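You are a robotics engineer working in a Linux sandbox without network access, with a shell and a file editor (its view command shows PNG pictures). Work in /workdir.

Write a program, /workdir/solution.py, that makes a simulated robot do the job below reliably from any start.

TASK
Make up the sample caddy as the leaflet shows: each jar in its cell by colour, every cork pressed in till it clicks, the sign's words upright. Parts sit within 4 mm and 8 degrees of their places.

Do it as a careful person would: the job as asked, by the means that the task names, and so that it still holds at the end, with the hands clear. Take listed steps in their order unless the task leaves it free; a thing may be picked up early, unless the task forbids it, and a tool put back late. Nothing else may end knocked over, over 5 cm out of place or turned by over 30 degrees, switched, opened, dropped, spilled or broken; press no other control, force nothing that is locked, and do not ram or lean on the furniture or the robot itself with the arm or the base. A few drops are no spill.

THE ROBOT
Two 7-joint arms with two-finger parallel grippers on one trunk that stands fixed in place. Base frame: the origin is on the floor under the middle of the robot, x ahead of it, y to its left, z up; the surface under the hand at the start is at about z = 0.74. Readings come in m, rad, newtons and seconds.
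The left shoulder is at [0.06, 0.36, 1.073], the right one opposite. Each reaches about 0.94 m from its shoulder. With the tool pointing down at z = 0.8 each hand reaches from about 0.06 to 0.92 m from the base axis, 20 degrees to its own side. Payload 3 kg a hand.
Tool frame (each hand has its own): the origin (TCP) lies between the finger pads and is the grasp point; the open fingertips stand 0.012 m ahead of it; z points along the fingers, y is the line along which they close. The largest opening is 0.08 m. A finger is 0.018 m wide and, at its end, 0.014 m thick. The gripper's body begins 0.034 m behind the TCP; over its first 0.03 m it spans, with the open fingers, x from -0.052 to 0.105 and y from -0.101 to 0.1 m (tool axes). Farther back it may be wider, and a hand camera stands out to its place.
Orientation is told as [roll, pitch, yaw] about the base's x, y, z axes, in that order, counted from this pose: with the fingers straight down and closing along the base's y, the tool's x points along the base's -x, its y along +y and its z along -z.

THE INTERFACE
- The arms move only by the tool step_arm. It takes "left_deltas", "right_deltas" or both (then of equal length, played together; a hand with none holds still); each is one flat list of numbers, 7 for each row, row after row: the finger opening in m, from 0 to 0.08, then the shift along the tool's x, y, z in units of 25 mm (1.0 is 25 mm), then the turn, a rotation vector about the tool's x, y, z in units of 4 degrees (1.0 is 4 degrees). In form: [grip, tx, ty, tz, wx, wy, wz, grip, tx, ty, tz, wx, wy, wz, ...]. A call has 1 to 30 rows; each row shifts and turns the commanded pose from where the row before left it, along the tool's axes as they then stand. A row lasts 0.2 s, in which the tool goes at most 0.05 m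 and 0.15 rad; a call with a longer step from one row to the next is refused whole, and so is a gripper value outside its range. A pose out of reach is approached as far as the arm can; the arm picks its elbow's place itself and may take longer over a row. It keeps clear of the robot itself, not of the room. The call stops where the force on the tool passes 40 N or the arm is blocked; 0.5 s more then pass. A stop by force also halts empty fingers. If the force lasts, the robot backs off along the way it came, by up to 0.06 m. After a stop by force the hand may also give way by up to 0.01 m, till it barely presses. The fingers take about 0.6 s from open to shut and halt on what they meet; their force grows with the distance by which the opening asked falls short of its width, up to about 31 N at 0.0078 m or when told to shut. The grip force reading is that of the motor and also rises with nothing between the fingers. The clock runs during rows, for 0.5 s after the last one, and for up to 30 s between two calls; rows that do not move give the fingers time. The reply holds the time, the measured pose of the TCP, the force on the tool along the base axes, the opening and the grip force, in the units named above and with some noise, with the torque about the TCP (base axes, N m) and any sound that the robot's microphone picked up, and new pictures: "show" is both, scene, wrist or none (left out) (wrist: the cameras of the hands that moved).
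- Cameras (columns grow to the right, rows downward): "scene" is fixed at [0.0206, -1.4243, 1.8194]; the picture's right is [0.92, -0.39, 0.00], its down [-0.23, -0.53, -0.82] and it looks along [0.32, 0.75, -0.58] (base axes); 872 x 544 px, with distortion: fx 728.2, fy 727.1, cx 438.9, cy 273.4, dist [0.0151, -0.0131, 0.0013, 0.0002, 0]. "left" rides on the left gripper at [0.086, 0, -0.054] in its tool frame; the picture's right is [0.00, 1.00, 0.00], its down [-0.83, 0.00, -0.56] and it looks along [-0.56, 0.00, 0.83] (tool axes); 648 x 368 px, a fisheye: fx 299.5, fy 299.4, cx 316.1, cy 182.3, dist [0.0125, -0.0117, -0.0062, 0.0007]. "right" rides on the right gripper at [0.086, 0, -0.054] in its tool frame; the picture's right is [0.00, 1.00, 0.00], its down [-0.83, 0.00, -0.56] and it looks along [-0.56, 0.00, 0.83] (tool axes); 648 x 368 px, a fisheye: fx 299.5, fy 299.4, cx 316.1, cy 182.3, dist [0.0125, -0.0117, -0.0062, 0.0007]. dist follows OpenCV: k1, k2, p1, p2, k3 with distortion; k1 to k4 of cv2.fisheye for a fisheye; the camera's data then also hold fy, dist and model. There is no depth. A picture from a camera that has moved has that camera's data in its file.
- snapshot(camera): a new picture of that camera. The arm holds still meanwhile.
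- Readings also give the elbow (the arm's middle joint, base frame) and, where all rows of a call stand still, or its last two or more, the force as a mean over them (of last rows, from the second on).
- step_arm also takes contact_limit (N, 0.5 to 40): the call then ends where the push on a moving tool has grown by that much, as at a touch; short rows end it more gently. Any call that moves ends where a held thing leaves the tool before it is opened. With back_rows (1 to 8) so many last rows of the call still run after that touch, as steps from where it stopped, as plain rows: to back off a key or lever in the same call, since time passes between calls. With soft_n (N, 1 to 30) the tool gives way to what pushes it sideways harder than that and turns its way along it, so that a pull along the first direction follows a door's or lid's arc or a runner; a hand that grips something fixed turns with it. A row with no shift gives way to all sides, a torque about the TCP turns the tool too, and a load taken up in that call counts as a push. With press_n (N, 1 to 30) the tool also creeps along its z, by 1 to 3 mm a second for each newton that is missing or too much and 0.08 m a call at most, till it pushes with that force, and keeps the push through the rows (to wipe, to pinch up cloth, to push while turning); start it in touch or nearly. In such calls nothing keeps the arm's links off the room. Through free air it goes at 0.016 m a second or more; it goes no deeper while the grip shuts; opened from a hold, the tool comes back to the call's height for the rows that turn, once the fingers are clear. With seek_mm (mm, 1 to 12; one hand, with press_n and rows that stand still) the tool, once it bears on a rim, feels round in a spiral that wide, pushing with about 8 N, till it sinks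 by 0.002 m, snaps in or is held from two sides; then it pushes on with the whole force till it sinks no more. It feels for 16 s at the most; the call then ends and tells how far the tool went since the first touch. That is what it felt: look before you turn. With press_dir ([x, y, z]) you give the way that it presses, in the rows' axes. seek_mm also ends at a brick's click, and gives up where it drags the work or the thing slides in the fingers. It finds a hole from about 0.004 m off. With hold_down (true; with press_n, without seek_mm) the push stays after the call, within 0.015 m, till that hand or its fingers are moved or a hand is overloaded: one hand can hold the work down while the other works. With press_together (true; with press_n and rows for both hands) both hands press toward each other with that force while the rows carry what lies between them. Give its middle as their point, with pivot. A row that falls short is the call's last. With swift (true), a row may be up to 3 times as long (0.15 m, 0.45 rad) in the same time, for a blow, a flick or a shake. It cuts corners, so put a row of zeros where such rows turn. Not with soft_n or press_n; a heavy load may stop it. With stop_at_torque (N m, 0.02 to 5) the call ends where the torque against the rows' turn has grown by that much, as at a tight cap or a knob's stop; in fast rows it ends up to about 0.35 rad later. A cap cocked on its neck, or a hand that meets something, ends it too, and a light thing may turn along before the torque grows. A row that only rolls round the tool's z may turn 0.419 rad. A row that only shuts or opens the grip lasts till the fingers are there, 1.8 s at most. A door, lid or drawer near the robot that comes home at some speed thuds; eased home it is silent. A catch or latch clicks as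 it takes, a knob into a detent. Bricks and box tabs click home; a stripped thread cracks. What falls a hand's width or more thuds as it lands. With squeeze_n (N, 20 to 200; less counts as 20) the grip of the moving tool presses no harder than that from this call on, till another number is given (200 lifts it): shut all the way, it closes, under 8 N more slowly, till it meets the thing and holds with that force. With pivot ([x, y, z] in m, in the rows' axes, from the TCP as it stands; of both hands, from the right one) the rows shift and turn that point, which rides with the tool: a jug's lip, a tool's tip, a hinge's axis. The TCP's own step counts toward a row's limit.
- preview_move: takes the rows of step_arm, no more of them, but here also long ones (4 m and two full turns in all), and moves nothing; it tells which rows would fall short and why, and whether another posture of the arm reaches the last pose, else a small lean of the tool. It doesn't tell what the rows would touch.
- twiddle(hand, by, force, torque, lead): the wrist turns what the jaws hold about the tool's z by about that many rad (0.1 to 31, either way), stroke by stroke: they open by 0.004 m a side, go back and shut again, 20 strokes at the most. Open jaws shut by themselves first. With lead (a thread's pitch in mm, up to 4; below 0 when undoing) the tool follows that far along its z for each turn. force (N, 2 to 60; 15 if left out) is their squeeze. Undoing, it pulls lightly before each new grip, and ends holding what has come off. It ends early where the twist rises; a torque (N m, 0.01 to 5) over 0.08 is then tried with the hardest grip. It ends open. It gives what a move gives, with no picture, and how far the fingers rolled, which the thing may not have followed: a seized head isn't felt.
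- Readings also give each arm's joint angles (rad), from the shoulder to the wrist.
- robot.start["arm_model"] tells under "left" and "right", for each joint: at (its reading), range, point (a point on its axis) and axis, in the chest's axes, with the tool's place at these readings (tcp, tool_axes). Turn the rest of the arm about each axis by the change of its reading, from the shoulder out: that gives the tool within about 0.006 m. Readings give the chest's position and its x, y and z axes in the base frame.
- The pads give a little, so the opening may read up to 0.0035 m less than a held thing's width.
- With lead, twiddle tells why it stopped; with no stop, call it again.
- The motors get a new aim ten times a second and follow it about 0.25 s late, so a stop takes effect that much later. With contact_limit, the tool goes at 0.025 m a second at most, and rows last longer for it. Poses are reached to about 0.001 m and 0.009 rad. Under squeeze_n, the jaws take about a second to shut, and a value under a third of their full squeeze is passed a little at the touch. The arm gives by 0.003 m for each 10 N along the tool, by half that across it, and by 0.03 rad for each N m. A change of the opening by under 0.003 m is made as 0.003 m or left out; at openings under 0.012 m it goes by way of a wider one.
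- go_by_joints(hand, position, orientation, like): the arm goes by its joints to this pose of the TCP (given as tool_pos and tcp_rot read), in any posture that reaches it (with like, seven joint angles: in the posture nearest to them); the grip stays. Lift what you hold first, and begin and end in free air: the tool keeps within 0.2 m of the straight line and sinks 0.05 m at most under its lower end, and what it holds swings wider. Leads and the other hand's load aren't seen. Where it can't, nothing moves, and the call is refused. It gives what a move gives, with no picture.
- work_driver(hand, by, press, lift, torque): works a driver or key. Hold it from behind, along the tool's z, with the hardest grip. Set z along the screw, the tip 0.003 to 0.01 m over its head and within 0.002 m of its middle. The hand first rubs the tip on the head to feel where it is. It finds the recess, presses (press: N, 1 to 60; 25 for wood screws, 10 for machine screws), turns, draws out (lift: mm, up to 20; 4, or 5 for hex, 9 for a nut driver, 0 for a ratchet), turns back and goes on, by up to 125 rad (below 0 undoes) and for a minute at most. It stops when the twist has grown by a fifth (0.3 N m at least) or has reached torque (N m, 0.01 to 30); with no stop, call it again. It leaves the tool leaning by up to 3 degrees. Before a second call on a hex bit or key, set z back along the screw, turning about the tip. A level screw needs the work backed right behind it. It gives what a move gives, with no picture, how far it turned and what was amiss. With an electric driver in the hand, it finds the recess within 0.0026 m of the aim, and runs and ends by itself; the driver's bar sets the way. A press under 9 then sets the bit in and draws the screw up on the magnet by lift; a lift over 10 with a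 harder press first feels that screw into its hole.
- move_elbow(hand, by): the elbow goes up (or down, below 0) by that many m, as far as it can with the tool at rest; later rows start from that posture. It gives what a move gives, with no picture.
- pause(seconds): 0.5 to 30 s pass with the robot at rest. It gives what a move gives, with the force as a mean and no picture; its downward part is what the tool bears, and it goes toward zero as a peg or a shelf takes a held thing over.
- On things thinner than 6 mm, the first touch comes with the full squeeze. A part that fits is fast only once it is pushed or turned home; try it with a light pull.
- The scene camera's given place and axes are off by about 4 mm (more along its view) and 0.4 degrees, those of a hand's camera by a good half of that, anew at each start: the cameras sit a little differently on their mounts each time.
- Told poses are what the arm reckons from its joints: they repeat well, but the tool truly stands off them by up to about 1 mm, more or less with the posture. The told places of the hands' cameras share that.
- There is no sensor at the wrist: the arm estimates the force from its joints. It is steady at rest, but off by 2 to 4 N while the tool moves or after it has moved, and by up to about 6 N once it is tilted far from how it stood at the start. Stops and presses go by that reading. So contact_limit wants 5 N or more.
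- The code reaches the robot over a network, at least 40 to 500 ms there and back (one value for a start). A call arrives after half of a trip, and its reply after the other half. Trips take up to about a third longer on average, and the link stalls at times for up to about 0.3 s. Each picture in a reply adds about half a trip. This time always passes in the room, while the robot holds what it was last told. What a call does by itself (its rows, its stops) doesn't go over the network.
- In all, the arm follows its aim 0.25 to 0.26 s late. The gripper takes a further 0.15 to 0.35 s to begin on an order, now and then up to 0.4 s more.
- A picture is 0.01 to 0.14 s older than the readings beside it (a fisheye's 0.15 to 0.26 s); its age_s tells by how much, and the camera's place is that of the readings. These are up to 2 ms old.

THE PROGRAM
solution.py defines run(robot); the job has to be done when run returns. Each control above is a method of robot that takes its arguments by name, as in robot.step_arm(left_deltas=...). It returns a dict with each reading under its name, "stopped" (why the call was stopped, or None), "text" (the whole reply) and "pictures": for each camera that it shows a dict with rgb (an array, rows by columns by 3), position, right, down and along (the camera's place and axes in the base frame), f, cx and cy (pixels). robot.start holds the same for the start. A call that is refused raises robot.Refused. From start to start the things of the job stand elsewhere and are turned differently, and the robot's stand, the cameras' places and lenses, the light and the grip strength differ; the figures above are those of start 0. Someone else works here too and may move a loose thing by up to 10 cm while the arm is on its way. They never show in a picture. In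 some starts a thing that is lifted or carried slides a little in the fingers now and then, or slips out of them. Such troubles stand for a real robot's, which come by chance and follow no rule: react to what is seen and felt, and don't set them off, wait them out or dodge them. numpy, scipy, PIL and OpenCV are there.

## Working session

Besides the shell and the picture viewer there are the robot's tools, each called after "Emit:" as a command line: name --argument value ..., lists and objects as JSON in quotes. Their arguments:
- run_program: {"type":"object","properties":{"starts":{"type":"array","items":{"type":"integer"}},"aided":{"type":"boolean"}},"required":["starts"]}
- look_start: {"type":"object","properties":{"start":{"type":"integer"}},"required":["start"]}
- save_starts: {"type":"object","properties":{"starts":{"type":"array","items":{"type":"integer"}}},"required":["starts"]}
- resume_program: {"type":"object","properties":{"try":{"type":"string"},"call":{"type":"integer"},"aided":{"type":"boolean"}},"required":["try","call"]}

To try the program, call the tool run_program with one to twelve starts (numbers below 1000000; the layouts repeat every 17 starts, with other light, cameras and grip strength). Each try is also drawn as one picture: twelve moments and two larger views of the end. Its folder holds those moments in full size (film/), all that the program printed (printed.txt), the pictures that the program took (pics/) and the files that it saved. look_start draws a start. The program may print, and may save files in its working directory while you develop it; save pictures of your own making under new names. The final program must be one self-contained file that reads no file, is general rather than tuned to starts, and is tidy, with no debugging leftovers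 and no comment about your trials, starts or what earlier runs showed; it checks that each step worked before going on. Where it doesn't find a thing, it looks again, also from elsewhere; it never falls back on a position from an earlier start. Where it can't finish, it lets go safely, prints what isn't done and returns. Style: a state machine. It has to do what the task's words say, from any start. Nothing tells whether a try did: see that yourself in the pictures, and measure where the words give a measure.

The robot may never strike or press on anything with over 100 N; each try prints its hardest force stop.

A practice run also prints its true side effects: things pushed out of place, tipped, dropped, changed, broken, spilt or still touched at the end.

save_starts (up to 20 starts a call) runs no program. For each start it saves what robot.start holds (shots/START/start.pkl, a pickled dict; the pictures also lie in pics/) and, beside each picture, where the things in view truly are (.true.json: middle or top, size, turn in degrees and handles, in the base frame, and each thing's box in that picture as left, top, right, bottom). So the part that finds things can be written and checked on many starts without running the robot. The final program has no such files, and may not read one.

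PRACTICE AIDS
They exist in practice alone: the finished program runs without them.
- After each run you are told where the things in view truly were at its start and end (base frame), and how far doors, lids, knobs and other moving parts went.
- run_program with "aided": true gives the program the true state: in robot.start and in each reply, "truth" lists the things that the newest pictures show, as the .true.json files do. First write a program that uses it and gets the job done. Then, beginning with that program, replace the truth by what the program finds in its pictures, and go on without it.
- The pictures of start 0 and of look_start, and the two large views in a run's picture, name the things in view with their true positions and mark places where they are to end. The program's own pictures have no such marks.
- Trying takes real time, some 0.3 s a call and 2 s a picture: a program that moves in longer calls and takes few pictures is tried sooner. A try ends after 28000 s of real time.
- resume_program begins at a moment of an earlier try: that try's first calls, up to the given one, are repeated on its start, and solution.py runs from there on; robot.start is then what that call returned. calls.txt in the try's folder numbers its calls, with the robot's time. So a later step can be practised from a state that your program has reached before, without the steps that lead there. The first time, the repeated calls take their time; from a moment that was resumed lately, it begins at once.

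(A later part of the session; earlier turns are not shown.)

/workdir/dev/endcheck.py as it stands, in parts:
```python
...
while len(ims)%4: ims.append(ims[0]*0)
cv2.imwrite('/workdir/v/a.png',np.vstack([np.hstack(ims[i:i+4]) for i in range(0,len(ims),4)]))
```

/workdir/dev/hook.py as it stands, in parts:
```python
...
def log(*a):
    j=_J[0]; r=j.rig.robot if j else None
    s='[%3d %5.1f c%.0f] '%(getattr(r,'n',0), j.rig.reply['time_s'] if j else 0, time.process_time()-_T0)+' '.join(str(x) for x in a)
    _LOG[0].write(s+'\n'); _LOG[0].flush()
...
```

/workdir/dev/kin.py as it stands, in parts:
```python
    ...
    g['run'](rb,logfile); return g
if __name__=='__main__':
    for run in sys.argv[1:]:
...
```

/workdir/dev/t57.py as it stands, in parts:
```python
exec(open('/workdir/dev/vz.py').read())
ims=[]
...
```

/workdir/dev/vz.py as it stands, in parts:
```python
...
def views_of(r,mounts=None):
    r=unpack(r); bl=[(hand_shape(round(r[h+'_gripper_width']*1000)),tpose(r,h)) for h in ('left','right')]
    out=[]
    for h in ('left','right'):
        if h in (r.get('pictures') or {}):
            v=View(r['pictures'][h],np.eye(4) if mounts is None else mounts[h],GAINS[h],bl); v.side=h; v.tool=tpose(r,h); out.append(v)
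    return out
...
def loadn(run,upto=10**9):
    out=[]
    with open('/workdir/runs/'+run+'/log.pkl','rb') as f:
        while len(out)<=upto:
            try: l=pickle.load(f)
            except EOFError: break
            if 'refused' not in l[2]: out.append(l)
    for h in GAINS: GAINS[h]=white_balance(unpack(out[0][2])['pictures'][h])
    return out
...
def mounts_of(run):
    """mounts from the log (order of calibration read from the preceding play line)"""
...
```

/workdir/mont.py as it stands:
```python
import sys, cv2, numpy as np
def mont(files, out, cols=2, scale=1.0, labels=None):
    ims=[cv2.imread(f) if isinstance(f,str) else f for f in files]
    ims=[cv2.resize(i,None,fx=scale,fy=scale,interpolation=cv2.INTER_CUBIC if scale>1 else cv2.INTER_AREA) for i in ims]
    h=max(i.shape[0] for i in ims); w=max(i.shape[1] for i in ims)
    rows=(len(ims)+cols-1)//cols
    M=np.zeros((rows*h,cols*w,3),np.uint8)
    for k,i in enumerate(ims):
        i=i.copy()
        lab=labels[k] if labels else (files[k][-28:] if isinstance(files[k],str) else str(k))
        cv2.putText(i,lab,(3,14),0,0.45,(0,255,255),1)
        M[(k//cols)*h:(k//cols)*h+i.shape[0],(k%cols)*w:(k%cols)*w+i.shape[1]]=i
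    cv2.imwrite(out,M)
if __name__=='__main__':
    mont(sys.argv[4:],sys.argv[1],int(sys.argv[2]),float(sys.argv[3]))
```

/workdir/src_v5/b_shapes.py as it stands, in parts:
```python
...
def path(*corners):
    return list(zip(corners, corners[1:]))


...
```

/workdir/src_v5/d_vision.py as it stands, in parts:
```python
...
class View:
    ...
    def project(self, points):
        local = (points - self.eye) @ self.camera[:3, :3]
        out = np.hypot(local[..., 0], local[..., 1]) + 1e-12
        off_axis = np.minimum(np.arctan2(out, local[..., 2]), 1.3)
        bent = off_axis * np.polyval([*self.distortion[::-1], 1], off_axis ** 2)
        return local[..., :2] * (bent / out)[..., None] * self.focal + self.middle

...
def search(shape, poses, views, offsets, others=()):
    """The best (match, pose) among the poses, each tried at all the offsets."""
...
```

Emit:
run_program --starts '[119,120,121,122,123,124,126,128,130,131,133,135]' --aided true

```text
start 119: the program ran to its end; ended at 35 s after 10 calls; force stops 0; side effects: none; picture: runs/019_start119/film.png
truly, at the start (base frame, m): sample caddy middle [0.655, -0.043, 0.762], turned 12.0 degrees; long divider middle [0.791, -0.272, 0.768], turned -90.0 degrees; short divider middle [0.746, -0.272, 0.768], turned -90.0 degrees; short divider middle [0.701, -0.272, 0.768], turned -90.0 degrees; sample jar middle [0.624, 0.237, 0.778], turned -80.0 degrees; sample jar middle [0.709, 0.365, 0.778], turned 70.0 degrees; sample jar middle [0.61, 0.387, 0.778], turned -141.0 degrees; sample jar middle [0.736, 0.165, 0.778], turned -15.0 degrees; sample jar middle [0.535, 0.061, 0.761], turned 175.0 degrees; sample jar middle [0.751, 0.258, 0.778], turned -90.0 degrees; sample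 spoon middle [0.786, -0.422, 0.802], turned -90.0 degrees; header sign middle [0.836, -0.272, 0.805], turned -90.0 degrees; cork stopper middle [0.411, -0.384, 0.751], turned 25.0 degrees; cork stopper middle [0.894, -0.285, 0.756], turned 64.0 degrees; cork stopper middle [0.458, -0.023, 0.751], turned -99.0 degrees; cork stopper middle [0.819, -0.081, 0.751], turned 173.0 degrees
truly, at the end (base frame, m): sample caddy middle [0.697, 0.012, 0.762], turned 12.0 degrees; long divider middle [0.791, -0.272, 0.768], turned -90.0 degrees; short divider middle [0.746, -0.272, 0.768], turned -90.0 degrees; short divider middle [0.701, -0.272, 0.768], turned -90.0 degrees; sample jar middle [0.624, 0.237, 0.778], turned -80.0 degrees; sample jar middle [0.709, 0.365, 0.778], turned 70.0 degrees; sample jar middle [0.61, 0.387, 0.778], turned -141.0 degrees; sample jar middle [0.736, 0.165, 0.778], turned -15.0 degrees; sample jar middle [0.535, 0.061, 0.761], turned 175.0 degrees; sample jar middle [0.751, 0.258, 0.778], turned -90.0 degrees; sample spoon middle [0.786, -0.422, 0.802], turned -90.0 degrees; header sign middle [0.836, -0.272, 0.805], turned -90.0 degrees; cork stopper middle [0.411, -0.384, 0.751], turned 25.0 degrees; cork stopper middle [0.894, -0.285, 0.756], turned 64.0 degrees; cork stopper middle [0.458, -0.023, 0.751], turned -99.0 degrees; cork stopper middle [0.819, -0.081, 0.751], turned 173.0 degrees
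EXC <run_path>.Trouble: the caddy did not come between the fingers

start 120: the program ran to its end; ended at 262 s after 83 calls; force stops 0; side effects: none; picture: runs/019_start120/film.png
truly, at the start (base frame, m): sample caddy middle [0.742, 0.167, 0.762], turned -177.0 degrees; long divider middle [0.791, -0.122, 0.768], turned -90.0 degrees; short divider middle [0.746, -0.122, 0.768], turned -90.0 degrees; short divider middle [0.701, -0.122, 0.768], turned -90.0 degrees; sample jar middle [0.642, 0.433, 0.778], turned -96.0 degrees; sample jar middle [0.762, 0.548, 0.778], turned 139.0 degrees; sample jar middle [0.563, 0.452, 0.778], turned 89.0 degrees; sample jar middle [0.787, 0.329, 0.778], turned -117.0 degrees; sample jar middle [0.696, 0.297, 0.778], turned 158.0 degrees; sample jar middle [0.808, 0.435, 0.778], turned -173.0 degrees; sample spoon middle [0.786, -0.272, 0.802], turned -90.0 degrees; header sign middle [0.836, -0.122, 0.805], turned -90.0 degrees; cork stopper middle [0.525, 0.185, 0.751], turned 129.0 degrees; cork stopper middle [0.795, 0.056, 0.751], turned 59.0 degrees; cork stopper middle [0.656, -0.35, 0.756], turned 171.0 degrees; cork stopper middle [0.654, 0.041, 0.751], turned 127.0 degrees
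truly, at the end (base frame, m): sample caddy middle [0.401, 0.017, 0.762], turned -90.0 degrees; long divider middle [0.489, -0.019, 0.741], turned -89.0 degrees; short divider middle [0.745, -0.122, 0.768], turned -90.0 degrees; short divider middle [0.657, -0.107, 0.749], turned -96.0 degrees; sample jar middle [0.642, 0.433, 0.778], turned -96.0 degrees; sample jar middle [0.762, 0.548, 0.778], turned 139.0 degrees; sample jar middle [0.563, 0.452, 0.778], turned 89.0 degrees; sample jar middle [0.787, 0.329, 0.778], turned -117.0 degrees; sample jar middle [0.696, 0.297, 0.778], turned 158.0 degrees; sample jar middle [0.808, 0.435, 0.778], turned -173.0 degrees; sample spoon middle [0.398, -0.128, 0.745], turned -79.0 degrees; header sign middle [0.39, 0.388, 0.741], turned -60.0 degrees; cork stopper middle [0.525, 0.185, 0.751], turned 129.0 degrees; cork stopper middle [0.795, 0.056, 0.751], turned 59.0 degrees; cork stopper middle [0.656, -0.35, 0.756], turned 171.0 degrees; cork stopper middle [0.654, 0.041, 0.751], turned 127.0 degrees

start 121: the program ran to its end; ended at 246 s after 82 calls; force stops 0; side effects: none; picture: runs/019_start121/film.png
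truly, at the start (base frame, m): sample caddy middle [0.663, 0.06, 0.762], turned 152.0 degrees; long divider middle [0.791, -0.172, 0.768], turned -90.0 degrees; short divider middle [0.746, -0.172, 0.768], turned -90.0 degrees; short divider middle [0.701, -0.172, 0.768], turned -90.0 degrees; sample jar middle [0.57, 0.373, 0.778], turned 122.0 degrees; sample jar middle [0.821, 0.401, 0.778], turned 174.0 degrees; sample jar middle [0.641, 0.448, 0.778], turned -90.0 degrees; sample jar middle [0.795, 0.268, 0.778], turned 177.0 degrees; sample jar middle [0.667, 0.215, 0.778], turned 78.0 degrees; sample jar middle [0.748, 0.333, 0.778], turned 79.0 degrees; sample spoon middle [0.786, -0.322, 0.802], turned -90.0 degrees; header sign middle [0.836, -0.172, 0.805], turned -90.0 degrees; cork stopper middle [0.394, -0.05, 0.751], turned 69.0 degrees; cork stopper middle [0.482, -0.059, 0.751], turned 15.0 degrees; cork stopper middle [0.68, -0.368, 0.759], turned 34.0 degrees; cork stopper middle [0.541, -0.302, 0.759], turned 156.0 degrees
truly, at the end (base frame, m): sample caddy middle [0.399, 0.099, 0.762], turned -90.0 degrees; long divider middle [0.794, -0.171, 0.78], turned -90.0 degrees; short divider middle [0.745, -0.172, 0.768], turned -90.0 degrees; short divider middle [0.701, -0.172, 0.768], turned -90.0 degrees; sample jar middle [0.57, 0.373, 0.778], turned 122.0 degrees; sample jar middle [0.821, 0.401, 0.778], turned 174.0 degrees; sample jar middle [0.641, 0.448, 0.778], turned -90.0 degrees; sample jar middle [0.795, 0.268, 0.778], turned 177.0 degrees; sample jar middle [0.667, 0.215, 0.778], turned 78.0 degrees; sample jar middle [0.748, 0.333, 0.778], turned 79.0 degrees; sample spoon middle [0.845, -0.291, 0.753], turned 68.0 degrees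; header sign middle [0.389, 0.385, 0.741], turned -60.0 degrees; cork stopper middle [0.394, -0.05, 0.751], turned 69.0 degrees; cork stopper middle [0.482, -0.059, 0.751], turned 15.0 degrees; cork stopper middle [0.68, -0.368, 0.759], turned 33.0 degrees; cork stopper middle [0.541, -0.302, 0.759], turned 156.0 degrees

start 122: the program ran to its end; ended at 262 s after 91 calls; force stops 0; side effects: none; picture: runs/019_start122/film.png
truly, at the start (base frame, m): sample caddy middle [0.746, 0.068, 0.762], turned -90.0 degrees; long divider middle [0.841, -0.172, 0.768], turned -90.0 degrees; short divider middle [0.796, -0.172, 0.768], turned -90.0 degrees; short divider middle [0.751, -0.172, 0.768], turned -90.0 degrees; sample jar middle [0.601, 0.3, 0.778], turned -156.0 degrees; sample jar middle [0.832, 0.408, 0.778], turned -32.0 degrees; sample jar middle [0.606, 0.407, 0.778], turned 59.0 degrees; sample jar middle [0.785, 0.21, 0.778], turned 33.0 degrees; sample jar middle [0.62, 0.225, 0.778], turned -146.0 degrees; sample jar middle [0.826, 0.296, 0.778], turned -149.0 degrees; sample spoon middle [0.836, -0.322, 0.802], turned -90.0 degrees; header sign middle [0.886, -0.172, 0.805], turned -90.0 degrees; cork stopper middle [0.637, 0.077, 0.751], turned 49.0 degrees; cork stopper middle [0.893, -0.395, 0.751], turned 105.0 degrees; cork stopper middle [0.704, -0.348, 0.759], turned -79.0 degrees; cork stopper middle [0.677, -0.074, 0.759], turned -165.0 degrees
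truly, at the end (base frame, m): sample caddy middle [0.398, 0.024, 0.762], turned -90.0 degrees; long divider middle [0.595, -0.076, 0.759], turned -97.0 degrees; short divider middle [0.745, -0.175, 0.768], turned -90.0 degrees; short divider middle [0.561, -0.09, 0.758], turned -124.0 degrees; sample jar middle [0.601, 0.3, 0.778], turned -156.0 degrees; sample jar middle [0.832, 0.408, 0.778], turned -32.0 degrees; sample jar middle [0.606, 0.407, 0.778], turned 59.0 degrees; sample jar middle [0.785, 0.21, 0.778], turned 33.0 degrees; sample jar middle [0.62, 0.225, 0.778], turned -146.0 degrees; sample jar middle [0.826, 0.296, 0.778], turned -149.0 degrees; sample spoon middle [0.647, -0.246, 0.753], turned -118.0 degrees; header sign middle [0.391, 0.38, 0.741], turned -60.0 degrees; cork stopper middle [0.637, 0.077, 0.751], turned 49.0 degrees; cork stopper middle [0.893, -0.395, 0.751], turned 105.0 degrees; cork stopper middle [0.656, -0.351, 0.759], turned -78.0 degrees; cork stopper middle [0.628, -0.078, 0.761], turned -157.0 degrees

start 123: the program ran to its end; ended at 266 s after 93 calls; force stops 0; side effects: none; picture: runs/019_start123/film.png
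truly, at the start (base frame, m): sample caddy middle [0.763, 0.05, 0.762], turned 167.0 degrees; long divider middle [0.841, -0.172, 0.768], turned -90.0 degrees; short divider middle [0.796, -0.172, 0.768], turned -90.0 degrees; short divider middle [0.751, -0.172, 0.768], turned -90.0 degrees; sample jar middle [0.634, 0.38, 0.778], turned -81.0 degrees; sample jar middle [0.809, 0.474, 0.778], turned 23.0 degrees; sample jar middle [0.727, 0.555, 0.761], turned 172.0 degrees; sample jar middle [0.801, 0.268, 0.778], turned -90.0 degrees; sample jar middle [0.594, 0.266, 0.778], turned -113.0 degrees; sample jar middle [0.821, 0.38, 0.778], turned 34.0 degrees; sample spoon middle [0.836, -0.322, 0.802], turned -90.0 degrees; header sign middle [0.886, -0.172, 0.805], turned -90.0 degrees; cork stopper middle [0.42, -0.154, 0.751], turned -174.0 degrees; cork stopper middle [0.551, -0.003, 0.751], turned 147.0 degrees; cork stopper middle [0.892, -0.368, 0.759], turned -153.0 degrees; cork stopper middle [0.655, -0.111, 0.759], turned 50.0 degrees
truly, at the end (base frame, m): sample caddy middle [0.4, 0.021, 0.762], turned -89.0 degrees; long divider middle [0.636, -0.097, 0.749], turned -71.0 degrees; short divider middle [0.746, -0.175, 0.768], turned -89.0 degrees; short divider middle [0.641, -0.145, 0.752], turned -99.0 degrees; sample jar middle [0.634, 0.38, 0.778], turned -81.0 degrees; sample jar middle [0.809, 0.474, 0.778], turned 23.0 degrees; sample jar middle [0.727, 0.555, 0.761], turned 172.0 degrees; sample jar middle [0.801, 0.268, 0.778], turned -90.0 degrees; sample jar middle [0.594, 0.266, 0.778], turned -113.0 degrees; sample jar middle [0.821, 0.38, 0.778], turned 34.0 degrees; sample spoon middle [0.645, -0.251, 0.753], turned -121.0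 degrees; header sign middle [0.392, 0.38, 0.741], turned -60.0 degrees; cork stopper middle [0.42, -0.154, 0.751], turned -174.0 degrees; cork stopper middle [0.551, -0.003, 0.751], turned 147.0 degrees; cork stopper middle [0.845, -0.369, 0.759], turned -152.0 degrees; cork stopper middle [0.603, -0.115, 0.759], turned 50.0 degrees

start 124: the program ran to its end; ended at 149 s after 47 calls; force stops 0; side effects: none; picture: runs/019_start124/film.png
truly, at the start (base frame, m): sample caddy middle [0.714, 0.015, 0.762], turned -33.0 degrees; long divider middle [0.791, -0.222, 0.768], turned -90.0 degrees; short divider middle [0.746, -0.222, 0.768], turned -90.0 degrees; short divider middle [0.701, -0.222, 0.768], turned -90.0 degrees; sample jar middle [0.598, 0.286, 0.778], turned -26.0 degrees; sample jar middle [0.741, 0.454, 0.778], turned 84.0 degrees; sample jar middle [0.624, 0.45, 0.778], turned 85.0 degrees; sample jar middle [0.8, 0.214, 0.778], turned -100.0 degrees; sample jar middle [0.625, 0.164, 0.778], turned 96.0 degrees; sample jar middle [0.801, 0.28, 0.778], turned 12.0 degrees; sample spoon middle [0.786, -0.372, 0.802], turned -90.0 degrees; header sign middle [0.836, -0.222, 0.805], turned -90.0 degrees; cork stopper middle [0.608, -0.293, 0.759], turned -142.0 degrees; cork stopper middle [0.626, -0.139, 0.759], turned -7.0 degrees; cork stopper middle [0.884, -0.381, 0.756], turned -93.0 degrees; cork stopper middle [0.512, -0.176, 0.751], turned 86.0 degrees
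truly, at the end (base frame, m): sample caddy middle [0.402, 0.021, 0.762], turned -90.0 degrees; long divider middle [0.79, -0.222, 0.768], turned -90.0 degrees; short divider middle [0.745, -0.222, 0.768], turned -90.0 degrees; short divider middle [0.7, -0.222, 0.768], turned -90.0 degrees; sample jar middle [0.598, 0.286, 0.778], turned -26.0 degrees; sample jar middle [0.741, 0.454, 0.778], turned 84.0 degrees; sample jar middle [0.624, 0.45, 0.778], turned 85.0 degrees; sample jar middle [0.8, 0.214, 0.778], turned -100.0 degrees; sample jar middle [0.625, 0.164, 0.778], turned 96.0 degrees; sample jar middle [0.801, 0.28, 0.778], turned 12.0 degrees; sample spoon middle [0.677, -0.304, 0.753], turned -132.0 degrees; header sign middle [0.739, -0.193, 0.79], turned -90.0 degrees; cork stopper middle [0.608, -0.293, 0.759], turned -142.0 degrees; cork stopper middle [0.626, -0.139, 0.759], turned -7.0 degrees; cork stopper middle [0.884, -0.381, 0.756], turned -93.0 degrees; cork stopper middle [0.512, -0.176, 0.751], turned 86.0 degrees

start 126: the program ran to its end; ended at 292 s after 91 calls; force stops 0; side effects: none; picture: runs/019_start126/film.png
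truly, at the start (base frame, m): sample caddy middle [0.765, -0.029, 0.762], turned -109.0 degrees; long divider middle [0.841, -0.272, 0.768], turned -90.0 degrees; short divider middle [0.796, -0.272, 0.768], turned -90.0 degrees; short divider middle [0.751, -0.272, 0.768], turned -90.0 degrees; sample jar middle [0.639, 0.321, 0.778], turned 51.0 degrees; sample jar middle [0.859, 0.372, 0.778], turned 98.0 degrees; sample jar middle [0.667, 0.462, 0.77], turned 165.0 degrees; sample jar middle [0.785, 0.165, 0.778], turned -64.0 degrees; sample jar middle [0.64, 0.166, 0.778], turned 89.0 degrees; sample jar middle [0.801, 0.258, 0.778], turned -90.0 degrees; sample spoon middle [0.836, -0.422, 0.802], turned -90.0 degrees; header sign middle [0.886, -0.272, 0.805], turned -90.0 degrees; cork stopper middle [0.52, -0.345, 0.751], turned -130.0 degrees; cork stopper middle [0.541, -0.255, 0.751], turned 123.0 degrees; cork stopper middle [0.594, -0.11, 0.751], turned 93.0 degrees; cork stopper middle [0.847, -0.503, 0.751], turned -150.0 degrees
truly, at the end (base frame, m): sample caddy middle [0.401, 0.025, 0.762], turned -90.0 degrees; long divider middle [0.752, -0.254, 0.765], turned -89.0 degrees; short divider middle [0.74, -0.271, 0.768], turned -89.0 degrees; short divider middle [0.594, -0.147, 0.746], turned -161.0 degrees; sample jar middle [0.639, 0.321, 0.778], turned 51.0 degrees; sample jar middle [0.859, 0.372, 0.778], turned 98.0 degrees; sample jar middle [0.667, 0.462, 0.77], turned 165.0 degrees; sample jar middle [0.785, 0.165, 0.778], turned -64.0 degrees; sample jar middle [0.64, 0.166, 0.778], turned 89.0 degrees; sample jar middle [0.801, 0.258, 0.778], turned -90.0 degrees; sample spoon middle [0.748, -0.347, 0.765], turned 69.0 degrees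; header sign middle [0.498, 0.449, 0.741], turned -60.0 degrees; cork stopper middle [0.514, -0.346, 0.751], turned -137.0 degrees; cork stopper middle [0.512, -0.256, 0.751], turned 113.0 degrees; cork stopper middle [0.593, -0.109, 0.751], turned 94.0 degrees; cork stopper middle [0.847, -0.503, 0.751], turned -150.0 degrees

start 128: the program ran to its end; ended at 280 s after 90 calls; force stops 1, the hardest at 40 N; side effects: none; picture: runs/019_start128/film.png
truly, at the start (base frame, m): sample caddy middle [0.746, -0.032, 0.762], turned -90.0 degrees; long divider middle [0.841, -0.272, 0.768], turned -90.0 degrees; short divider middle [0.796, -0.272, 0.768], turned -90.0 degrees; short divider middle [0.751, -0.272, 0.768], turned -90.0 degrees; sample jar middle [0.625, 0.254, 0.778], turned 168.0 degrees; sample jar middle [0.8, 0.399, 0.778], turned -17.0 degrees; sample jar middle [0.67, 0.468, 0.77], turned 172.0 degrees; sample jar middle [0.829, 0.146, 0.778], turned 63.0 degrees; sample jar middle [0.73, 0.165, 0.778], turned 111.0 degrees; sample jar middle [0.846, 0.242, 0.778], turned -138.0 degrees; sample spoon middle [0.836, -0.422, 0.802], turned -90.0 degrees; header sign middle [0.886, -0.272, 0.805], turned -90.0 degrees; cork stopper middle [0.673, -0.297, 0.759], turned -19.0 degrees; cork stopper middle [0.865, -0.044, 0.751], turned -156.0 degrees; cork stopper middle [0.562, -0.122, 0.751], turned -117.0 degrees; cork stopper middle [0.683, -0.533, 0.751], turned -9.0 degrees
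truly, at the end (base frame, m): sample caddy middle [0.4, 0.017, 0.762], turned -90.0 degrees; long divider middle [0.488, -0.053, 0.741], turned -90.0 degrees; short divider middle [0.726, -0.27, 0.761], turned -89.0 degrees; short divider middle [0.701, -0.27, 0.768], turned -90.0 degrees; sample jar middle [0.625, 0.254, 0.778], turned 168.0 degrees; sample jar middle [0.8, 0.399, 0.778], turned -17.0 degrees; sample jar middle [0.67, 0.468, 0.77], turned 172.0 degrees; sample jar middle [0.829, 0.146, 0.778], turned 63.0 degrees; sample jar middle [0.73, 0.165, 0.778], turned 111.0 degrees; sample jar middle [0.846, 0.242, 0.778], turned -138.0 degrees; sample spoon middle [0.682, -0.388, 0.753], turned -106.0 degrees; header sign middle [0.444, 0.415, 0.797], turned -60.0 degrees; cork stopper middle [0.623, -0.296, 0.759], turned -19.0 degrees; cork stopper middle [0.865, -0.044, 0.751], turned -156.0 degrees; cork stopper middle [0.562, -0.122, 0.751], turned -117.0 degrees; cork stopper middle [0.683, -0.533, 0.751], turned -9.0 degrees

start 130: the program ran to its end; ended at 170 s after 54 calls; force stops 0; side effects: none; picture: runs/019_start130/film.png
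truly, at the start (base frame, m): sample caddy middle [0.709, 0.06, 0.762], turned -5.0 degrees; long divider middle [0.841, -0.222, 0.768], turned -90.0 degrees; short divider middle [0.796, -0.222, 0.768], turned -90.0 degrees; short divider middle [0.751, -0.222, 0.768], turned -90.0 degrees; sample jar middle [0.647, 0.377, 0.778], turned -122.0 degrees; sample jar middle [0.854, 0.44, 0.778], turned 133.0 degrees; sample jar middle [0.628, 0.472, 0.775], turned -163.0 degrees; sample jar middle [0.792, 0.18, 0.778], turned -97.0 degrees; sample jar middle [0.61, 0.277, 0.778], turned 101.0 degrees; sample jar middle [0.811, 0.31, 0.778], turned 83.0 degrees; sample spoon middle [0.836, -0.372, 0.802], turned -90.0 degrees; header sign middle [0.886, -0.222, 0.805], turned -90.0 degrees; cork stopper middle [0.771, -0.402, 0.759], turned 70.0 degrees; cork stopper middle [0.547, -0.224, 0.751], turned 116.0 degrees; cork stopper middle [0.794, -0.47, 0.751], turned -32.0 degrees; cork stopper middle [0.568, 0.124, 0.751], turned 167.0 degrees
truly, at the end (base frame, m): sample caddy middle [0.401, 0.023, 0.762], turned -90.0 degrees; long divider middle [0.791, -0.22, 0.768], turned -90.0 degrees; short divider middle [0.746, -0.22, 0.768], turned -90.0 degrees; short divider middle [0.702, -0.22, 0.768], turned -90.0 degrees; sample jar middle [0.647, 0.377, 0.778], turned -122.0 degrees; sample jar middle [0.854, 0.44, 0.778], turned 133.0 degrees; sample jar middle [0.628, 0.472, 0.775], turned -163.0 degrees; sample jar middle [0.792, 0.18, 0.778], turned -97.0 degrees; sample jar middle [0.61, 0.277, 0.778], turned 101.0 degrees; sample jar middle [0.811, 0.31, 0.778], turned 83.0 degrees; sample spoon middle [0.621, -0.247, 0.753], turned -120.0 degrees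; header sign middle [0.573, -0.092, 0.747], turned -93.0 degrees; cork stopper middle [0.723, -0.4, 0.759], turned 70.0 degrees; cork stopper middle [0.519, -0.223, 0.751], turned 117.0 degrees; cork stopper middle [0.794, -0.47, 0.751], turned -32.0 degrees; cork stopper middle [0.568, 0.124, 0.751], turned 167.0 degrees

start 131: the program ran to its end; ended at 179 s after 55 calls; force stops 0; side effects: none; picture: runs/019_start131/film.png
truly, at the start (base frame, m): sample caddy middle [0.76, 0.041, 0.762], turned -15.0 degrees; long divider middle [0.841, -0.172, 0.768], turned -90.0 degrees; short divider middle [0.796, -0.172, 0.768], turned -90.0 degrees; short divider middle [0.751, -0.172, 0.768], turned -90.0 degrees; sample jar middle [0.611, 0.335, 0.778], turned -60.0 degrees; sample jar middle [0.801, 0.506, 0.778], turned 24.0 degrees; sample jar middle [0.63, 0.485, 0.778], turned -54.0 degrees; sample jar middle [0.787, 0.276, 0.778], turned -117.0 degrees; sample jar middle [0.644, 0.261, 0.778], turned 2.0 degrees; sample jar middle [0.814, 0.357, 0.778], turned -157.0 degrees; sample spoon middle [0.836, -0.322, 0.802], turned -90.0 degrees; header sign middle [0.886, -0.172, 0.805], turned -90.0 degrees; cork stopper middle [0.588, -0.262, 0.759], turned 7.0 degrees; cork stopper middle [0.78, -0.439, 0.751], turned 173.0 degrees; cork stopper middle [0.591, -0.213, 0.759], turned -99.0 degrees; cork stopper middle [0.58, 0.119, 0.751], turned -10.0 degrees
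truly, at the end (base frame, m): sample caddy middle [0.403, 0.022, 0.762], turned -90.0 degrees; long divider middle [0.792, -0.173, 0.768], turned -90.0 degrees; short divider middle [0.747, -0.173, 0.768], turned -90.0 degrees; short divider middle [0.702, -0.173, 0.768], turned -90.0 degrees; sample jar middle [0.611, 0.335, 0.778], turned -60.0 degrees; sample jar middle [0.801, 0.506, 0.778], turned 24.0 degrees; sample jar middle [0.63, 0.485, 0.778], turned -54.0 degrees; sample jar middle [0.787, 0.276, 0.778], turned -117.0 degrees; sample jar middle [0.644, 0.261, 0.778], turned 2.0 degrees; sample jar middle [0.814, 0.357, 0.778], turned -157.0 degrees; sample spoon middle [0.593, -0.195, 0.753], turned -121.0 degrees; header sign middle [0.609, -0.097, 0.749], turned -90.0 degrees; cork stopper middle [0.54, -0.264, 0.759], turned 8.0 degrees; cork stopper middle [0.78, -0.439, 0.751], turned 173.0 degrees; cork stopper middle [0.543, -0.215, 0.759], turned -99.0 degrees; cork stopper middle [0.58, 0.119, 0.751], turned -10.0 degrees

start 133: the program ran to its end; ended at 164 s after 46 calls; force stops 0; side effects: none; picture: runs/019_start133/film.png
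truly, at the start (base frame, m): sample caddy middle [0.735, 0.119, 0.762], turned -74.0 degrees; long divider middle [0.791, -0.122, 0.768], turned -90.0 degrees; short divider middle [0.746, -0.122, 0.768], turned -90.0 degrees; short divider middle [0.701, -0.122, 0.768], turned -90.0 degrees; sample jar middle [0.548, 0.415, 0.778], turned 167.0 degrees; sample jar middle [0.727, 0.493, 0.778], turned 133.0 degrees; sample jar middle [0.574, 0.504, 0.778], turned 24.0 degrees; sample jar middle [0.785, 0.311, 0.778], turned -143.0 degrees; sample jar middle [0.589, 0.089, 0.77], turned 135.0 degrees; sample jar middle [0.751, 0.408, 0.778], turned -90.0 degrees; sample spoon middle [0.786, -0.272, 0.802], turned -90.0 degrees; header sign middle [0.836, -0.122, 0.805], turned -90.0 degrees; cork stopper middle [0.717, -0.225, 0.759], turned 71.0 degrees; cork stopper middle [0.564, 0.023, 0.751], turned -74.0 degrees; cork stopper middle [0.783, -0.386, 0.751], turned 86.0 degrees; cork stopper middle [0.556, -0.371, 0.751], turned 4.0 degrees
truly, at the end (base frame, m): sample caddy middle [0.399, 0.109, 0.762], turned -90.0 degrees; long divider middle [0.791, -0.122, 0.768], turned -90.0 degrees; short divider middle [0.746, -0.122, 0.768], turned -90.0 degrees; short divider middle [0.701, -0.122, 0.768], turned -90.0 degrees; sample jar middle [0.548, 0.415, 0.778], turned 167.0 degrees; sample jar middle [0.727, 0.493, 0.778], turned 133.0 degrees; sample jar middle [0.574, 0.504, 0.778], turned 24.0 degrees; sample jar middle [0.785, 0.311, 0.778], turned -143.0 degrees; sample jar middle [0.589, 0.089, 0.77], turned 135.0 degrees; sample jar middle [0.751, 0.408, 0.778], turned -90.0 degrees; sample spoon middle [0.633, -0.162, 0.753], turned -122.0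 degrees; header sign middle [0.562, -0.058, 0.749], turned -92.0 degrees; cork stopper middle [0.717, -0.225, 0.759], turned 71.0 degrees; cork stopper middle [0.564, 0.024, 0.751], turned -74.0 degrees; cork stopper middle [0.783, -0.386, 0.751], turned 86.0 degrees; cork stopper middle [0.556, -0.371, 0.751], turned 4.0 degrees

start 135: the program ran to its end; ended at 179 s after 56 calls; force stops 0; side effects: none; picture: runs/019_start135/film.png
truly, at the start (base frame, m): sample caddy middle [0.776, 0.095, 0.762], turned 178.0 degrees; long divider middle [0.891, -0.172, 0.768], turned -90.0 degrees; short divider middle [0.846, -0.172, 0.768], turned -90.0 degrees; short divider middle [0.801, -0.172, 0.768], turned -90.0 degrees; sample jar middle [0.681, 0.358, 0.778], turned -77.0 degrees; sample jar middle [0.851, 0.507, 0.778], turned 47.0 degrees; sample jar middle [0.65, 0.429, 0.778], turned 81.0 degrees; sample jar middle [0.838, 0.235, 0.778], turned -2.0 degrees; sample jar middle [0.675, 0.247, 0.778], turned 9.0 degrees; sample jar middle [0.851, 0.358, 0.778], turned -90.0 degrees; sample spoon middle [0.886, -0.322, 0.802], turned -90.0 degrees; header sign middle [0.936, -0.172, 0.805], turned -90.0 degrees; cork stopper middle [0.648, -0.131, 0.759], turned 127.0 degrees; cork stopper middle [0.782, -0.304, 0.759], turned 72.0 degrees; cork stopper middle [0.544, -0.064, 0.751], turned 105.0 degrees; cork stopper middle [0.665, -0.045, 0.756], turned 179.0 degrees
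truly, at the end (base frame, m): sample caddy middle [0.438, 0.017, 0.762], turned -90.0 degrees; long divider middle [0.789, -0.174, 0.768], turned -90.0 degrees; short divider middle [0.745, -0.175, 0.768], turned -90.0 degrees; short divider middle [0.7, -0.176, 0.768], turned -90.0 degrees; sample jar middle [0.681, 0.358, 0.778], turned -77.0 degrees; sample jar middle [0.851, 0.507, 0.778], turned 47.0 degrees; sample jar middle [0.65, 0.429, 0.778], turned 81.0 degrees; sample jar middle [0.838, 0.235, 0.778], turned -2.0 degrees; sample jar middle [0.675, 0.247, 0.778], turned 9.0 degrees; sample jar middle [0.851, 0.358, 0.778], turned -90.0 degrees; sample spoon middle [0.401, -0.133, 0.745], turned -59.0 degrees; header sign middle [0.787, -0.163, 0.792], turned -90.0 degrees; cork stopper middle [0.549, -0.134, 0.759], turned 127.0 degrees; cork stopper middle [0.684, -0.307, 0.759], turned 73.0 degrees; cork stopper middle [0.544, -0.064, 0.751], turned 105.0 degrees; cork stopper middle [0.665, -0.045, 0.756], turned 179.0 degrees
```

```bash
cd /workdir; tail -22 runs/019_start119/log.txt | cut -c1-220; grep -n -B8 -A3 "40 N" runs/019_start128/log.txt | cut -c1-220; grep -h "DATA.*close\|DATA.*None" runs/019_start*/log.txt | cut -c15-250
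```

```text
[  6  30.3 c11]   play l 14 L  [652.3 7.3 865.3] err [-0.1 -0.1 -0.7] [0.14 -0.09 -0.16] w 49.9 F [-1.5, -0.7, -1.9] j3 0.1 
[  6  30.3 c11]     settle 0.84 [653.8 -43.1 740.0] tilt 0.0 yaw 12.0 moved [-1.7 2.5 0.0]
[  6  30.3 c11]   see_caddy  | vs truth [-1.2 -0.1 0.0] tilt 0 yaw 12.0
[  7  31.5 c11]   play l 2   [650.9 9.2 806.5] err [0.2 -0.7 0.5] [0.16 -0.20 -0.17] w 49.9 F [-0.8, -2.5, 0.4] j3 0.1 
[  8  32.9 c11]   play l 4  {'contact_limit': 9} [650.5 9.1 796.5] err [-0.2 -0.8 -0.1] [0.25 -0.06 -0.17] w 49.9 F [-1.1, -0.7, 0.2] j3 0.1 
[  8  32.9 c11]     TEXT ['stopped in row 3 (left hand): TOUCH']
[  9  33.8 c11]   play l 1   [650.6 9.1 796.6] err [-0.1 -0.8 -0.0] [0.14 -0.09 -0.17] w 49.9 F [-1.1, -0.7, 0.2] j3 0.1 
[ 10  34.8 c11]   play l 2   [650.5 9.6 856.3] err [-0.2 -0.3 -0.3] [0.16 -0.20 -0.17] w 49.9 F [-0.7, -2.2, -0.9] j3 0.1 
[ 10  34.8 c11] TROUBLE the caddy did not come between the fingers
[ 10  34.8 c11] Traceback (most recent call last):
  File "solution.py", line 2266, in run
    j.survey(); j.bring_caddy(); j.calibrate(); j.fetch_rack(); j.lift_sign()
                ~~~~~~~~~~~~~^^
  File "solution.py", line 2195, in g
    r=f(*a,**k)
  File "solution.py", line 1879, in bring_caddy
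    self.close_on(arm, caddy, caddy.pose @ grip, (0.006, 0.028))
    ~~~~~~~~~~~~~^^^^^^^^^^^^^^^^^^^^^^^^^^^^^^^^^^^^^^^^^^^^^^^
  File "solution.py", line 1480, in close_on
    raise thing.missed("did not come between the fingers")
<run_path>.Trouble: the caddy did not come between the fingers

27-[  7  32.9 c10]   play l 2   [686.0 -38.2 806.0] err [0.2 -0.6 0.0] [0.11 -0.11 -0.20] w 49.9 F [-1.0, -0.5, 0.4] j3 0.3 
28-[  8  34.9 c10]   play l 4  {'contact_limit': 9} [685.6 -38.5 776.2] err [-0.2 -0.9 0.2] [0.11 -0.11 -0.20] w 49.9 F [0.5, -0.8, 0.9] j3 0.3 
29-[  9  36.5 c10]   play l 1   [685.6 -38.3 776.1] err [-0.2 -0.7 0.1] [0.11 -0.11 -0.20] w 10.0 F [-0.1, -0.7, 0.4] j3 0.3 
30-[ 10  39.8 c10]   play l 5  {'contact_limit': 30} [686.3 -37.9 817.7] err [0.5 -0.3 -0.3] [0.17 0.11 -0.15] w 13.0 F [0.1, 0.2, -11.4] j3 0.3  | vs truth [3.4 2.0 11.4] tilt 10 yaw -90.0
31-[ 11  44.0 c10]   play l 17   [340.4 11.1 788.4] err [0.6 -0.2 0.3] [-0.00 -0.29 0.13] w 10.3 F [-1.9, 1.2, -6.9] j3 0.3  | vs truth [0.6 2.9 10.6] tilt 2 yaw -90.0
32-[ 12  45.4 c10]   play l 2  {'contact_limit': 14} [340.3 10.3 784.7] err [0.5 -1.0 -0.1] [-0.06 -0.52 0.19] w 10.0 F [-2.6, 0.2, -5.7] j3 0.3  | vs truth [-0.4 2.2 9.1] tilt 0 yaw -90.0
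33-[ 12  45.4 c10]     TEXT ['stopped in row 2 (left hand): TOUCH']
34-[ 13  46.5 c10]   play l 1   [340.9 9.7 784.8] err [0.0 0.0 0.0] [0.00 0.00 0.00] w 50.1 F [0.0, -0.1, 0.3] j3 0.3 
35:[ 13  46.5 c10]     TEXT ['stopped in row 1 (left hand): the force on the tool passed its limit at 40 N (the readings are from after the ']
36-[ 14  49.0 c10]   play l 1   [338.6 11.3 783.4] err [0.0 0.0 0.0] [0.00 0.00 0.00] w 49.9 F [-0.3, -0.5, -0.8] j3 0.3 
37-[ 15  50.2 c10]   play l 2   [339.0 11.3 843.7] err [0.6 0.0 0.3] [-0.11 -0.00 -0.00] w 49.9 F [0.6, 0.9, 0.0] j3 0.5 
38-[ 15  50.2 c10] == calibrate 
] DATA long divider close 49 {'name': 'long divider', 'centre': [0.489, -0.019, 0.741], 'size': [0.151, 0.003, 0.04], 'yaw': -89.0, 'tilt': 90, 'foot_top_z': [0.74, 0.743]}
] DATA first short divider close 62 {'name': 'short divider', 'centre': [0.657, -0.107, 0.749], 'size': [0.102, 0.003, 0.04], 'yaw': -96.0, 'tilt': 90, 'foot_top_z': [0.748, 0.751]}
] DATA spoon close 75 {'name': 'sample spoon', 'centre': [0.398, -0.128, 0.745], 'size': [0.025, 0.01, 0.109], 'yaw': -79.0, 'tilt': 90, 'foot_top_z': [0.739, 0.751]}
] DATA sign close 83 {'name': 'header sign', 'centre': [0.39, 0.388, 0.741], 'size': [0.13, 0.003, 0.115], 'yaw': -60.0, 'tilt': 90, 'foot_top_z': [0.74, 0.743]}
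] DATA long divider wide 47 48 spot [0.792 -0.174 0.760] None
] DATA second short divider close 61 {'name': 'short divider', 'centre': [0.745, -0.172, 0.768], 'size': [0.102, 0.003, 0.04], 'yaw': -90.0, 'tilt': 4, 'foot_top_z': [0.748, 0.788]}
] DATA spoon close 74 {'name': 'sample spoon', 'centre': [0.845, -0.291, 0.753], 'size': [0.025, 0.01, 0.109], 'yaw': 68.0, 'tilt': 90, 'foot_top_z': [0.747, 0.759]}
] DATA sign close 82 {'name': 'header sign', 'centre': [0.389, 0.385, 0.741], 'size': [0.13, 0.003, 0.115], 'yaw': -60.0, 'tilt': 90, 'foot_top_z': [0.74, 0.743]}
] DATA long divider close 57 {'name': 'long divider', 'centre': [0.596, -0.076, 0.759], 'size': [0.151, 0.003, 0.04], 'yaw': -96.0, 'tilt': 90, 'foot_top_z': [0.748, 0.77]}
] DATA first short divider close 70 {'name': 'short divider', 'centre': [0.561, -0.09, 0.758], 'size': [0.102, 0.003, 0.04], 'yaw': -124.0, 'tilt': 93, 'foot_top_z': [0.747, 0.769]}
] DATA spoon close 83 {'name': 'sample spoon', 'centre': [0.647, -0.246, 0.753], 'size': [0.025, 0.01, 0.109], 'yaw': -118.0, 'tilt': 90, 'foot_top_z': [0.747, 0.76]}
] DATA sign close 91 {'name': 'header sign', 'centre': [0.391, 0.38, 0.741], 'size': [0.13, 0.003, 0.115], 'yaw': -60.0, 'tilt': 90, 'foot_top_z': [0.74, 0.743]}
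] DATA long divider close 59 {'name': 'long divider', 'centre': [0.636, -0.097, 0.749], 'size': [0.151, 0.003, 0.04], 'yaw': -71.0, 'tilt': 90, 'foot_top_z': [0.748, 0.751]}
] DATA first short divider close 72 {'name': 'short divider', 'centre': [0.641, -0.145, 0.752], 'size': [0.102, 0.003, 0.04], 'yaw': -99.0, 'tilt': 90, 'foot_top_z': [0.751, 0.754]}
] DATA spoon close 85 {'name': 'sample spoon', 'centre': [0.645, -0.251, 0.753], 'size': [0.025, 0.01, 0.109], 'yaw': -121.0, 'tilt': 90, 'foot_top_z': [0.747, 0.76]}
] DATA sign close 93 {'name': 'header sign', 'centre': [0.392, 0.38, 0.741], 'size': [0.13, 0.003, 0.115], 'yaw': -60.0, 'tilt': 90, 'foot_top_z': [0.74, 0.743]}
] DATA sign close 34 {'name': 'header sign', 'centre': [0.739, -0.193, 0.79], 'size': [0.13, 0.003, 0.115], 'yaw': -90.0, 'tilt': 90, 'foot_top_z': [0.788, 0.791]}
] DATA spoon close 47 {'name': 'sample spoon', 'centre': [0.677, -0.304, 0.753], 'size': [0.025, 0.01, 0.109], 'yaw': -132.0, 'tilt': 90, 'foot_top_z': [0.747, 0.76]}
] DATA long divider close 57 {'name': 'long divider', 'centre': [0.753, -0.254, 0.765], 'size': [0.151, 0.003, 0.04], 'yaw': -89.0, 'tilt': 32, 'foot_top_z': [0.748, 0.783]}
] DATA first short divider close 70 {'name': 'short divider', 'centre': [0.594, -0.147, 0.746], 'size': [0.102, 0.003, 0.04], 'yaw': -161.0, 'tilt': 97, 'foot_top_z': [0.74, 0.752]}
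] DATA spoon close 83 {'name': 'sample spoon', 'centre': [0.748, -0.347, 0.765], 'size': [0.025, 0.01, 0.109], 'yaw': 69.0, 'tilt': 90, 'foot_top_z': [0.758, 0.772]}
] DATA sign close 91 {'name': 'header sign', 'centre': [0.498, 0.449, 0.741], 'size': [0.13, 0.003, 0.115], 'yaw': -60.0, 'tilt': 90, 'foot_top_z': [0.74, 0.743]}
] DATA long divider close 58 {'name': 'long divider', 'centre': [0.488, -0.053, 0.741], 'size': [0.151, 0.003, 0.04], 'yaw': -90.0, 'tilt': 90, 'foot_top_z': [0.74, 0.743]}
] DATA second short divider close 71 {'name': 'short divider', 'centre': [0.726, -0.27, 0.761], 'size': [0.102, 0.003, 0.04], 'yaw': -89.0, 'tilt': 90, 'foot_top_z': [0.76, 0.763]}
] DATA spoon close 84 {'name': 'sample spoon', 'centre': [0.682, -0.388, 0.753], 'size': [0.025, 0.01, 0.109], 'yaw': -106.0, 'tilt': 90, 'foot_top_z': [0.748, 0.759]}
] DATA sign wide 89 90 spot [0.470 0.368 0.760] None
] DATA sign close 41 {'name': 'header sign', 'centre': [0.573, -0.092, 0.747], 'size': [0.13, 0.003, 0.115], 'yaw': -93.0, 'tilt': 90, 'foot_top_z': [0.74, 0.754]}
] DATA spoon close 54 {'name': 'sample spoon', 'centre': [0.621, -0.247, 0.753], 'size': [0.025, 0.01, 0.109], 'yaw': -120.0, 'tilt': 90, 'foot_top_z': [0.747, 0.76]}
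] DATA sign close 42 {'name': 'header sign', 'centre': [0.609, -0.097, 0.749], 'size': [0.13, 0.003, 0.115], 'yaw': -90.0, 'tilt': 90, 'foot_top_z': [0.748, 0.751]}
] DATA spoon close 55 {'name': 'sample spoon', 'centre': [0.593, -0.195, 0.753], 'size': [0.025, 0.01, 0.109], 'yaw': -121.0, 'tilt': 90, 'foot_top_z': [0.747, 0.76]}
] DATA sign close 33 {'name': 'header sign', 'centre': [0.562, -0.058, 0.749], 'size': [0.13, 0.003, 0.115], 'yaw': -92.0, 'tilt': 90, 'foot_top_z': [0.748, 0.751]}
] DATA spoon close 46 {'name': 'sample spoon', 'centre': [0.633, -0.162, 0.753], 'size': [0.025, 0.01, 0.109], 'yaw': -122.0, 'tilt': 90, 'foot_top_z': [0.747, 0.76]}
] DATA sign close 43 {'name': 'header sign', 'centre': [0.788, -0.163, 0.792], 'size': [0.13, 0.003, 0.115], 'yaw': -89.0, 'tilt': 40, 'foot_top_z': [0.748, 0.837]}
] DATA spoon close 56 {'name': 'sample spoon', 'centre': [0.401, -0.133, 0.745], 'size': [0.025, 0.01, 0.109], 'yaw': -59.0, 'tilt': 90, 'foot_top_z': [0.739, 0.752]}
```

```bash
cd /workdir; cat > dev/t60.py <<'E'
exec(open('/workdir/dev/vz.py').read())
import ast
def cases(pattern='019_start*'):
    out=[]
    for d in sorted(glob.glob('/workdir/runs/'+pattern)):
        run=os.path.basename(d); wide=None
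        for l in open(d+'/log.txt'):
            m=re.search(r'DATA (.*) wide (\d+) (\d+) spot \[(.*?)\] (.*)',l)
            if m:
                out.append(dict(run=run,name=m.group(1),wide=int(m.group(3)),spot=np.array(m.group(4).split(),float),truth=ast.literal_eval(m.group(5)),close=None))
            m=re.search(r'DATA (.*) close (\d+) (.*)',l)
            if m: out[-1].update(close=int(m.group(2)),truth=ast.literal_eval(m.group(3)))
    return out
_cache={}
def pics(run,n):
    if _cache.get('run')!=run: _cache.update(run=run,L=loadn(run),M=mounts_of(run))
    L=_cache['L']; idx=[i for i in range(n+1) if L[i][2].get('pictures')][-2:]
    return [views_of(L[i][2],_cache['M'])[0] for i in idx]
if __name__=='__main__':
    ims=[]
    for c in cases():
        if sys.argv[1] in c['name'] and c['close']:
            for v in pics(c['run'],c['close']):
                u=v.project(np.array([c['truth']['centre']]))[0]
                im=cv2.getRectSubPix(np.clip(v.rgb[:,:,::-1]*1.2,0,255).astype(np.uint8),(300,230),(float(u[0]),float(max(u[1],115))))
                im=cv2.rotate(im,cv2.ROTATE_180); cv2.putText(im,c['run'][-3:]+' '+c['name'][:5],(3,15),0,.5,(0,255,255),1); ims.append(im)
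    while len(ims)%6: ims.append(ims[0]*0)
    cv2.imwrite('/workdir/v/a.png',np.vstack([np.hstack(ims[i:i+6]) for i in range(0,len(ims),6)]))
E
python3 dev/t60.py divider; cp v/a.png v/b.png; python3 dev/t60.py sign
```

```text
(no output)
```

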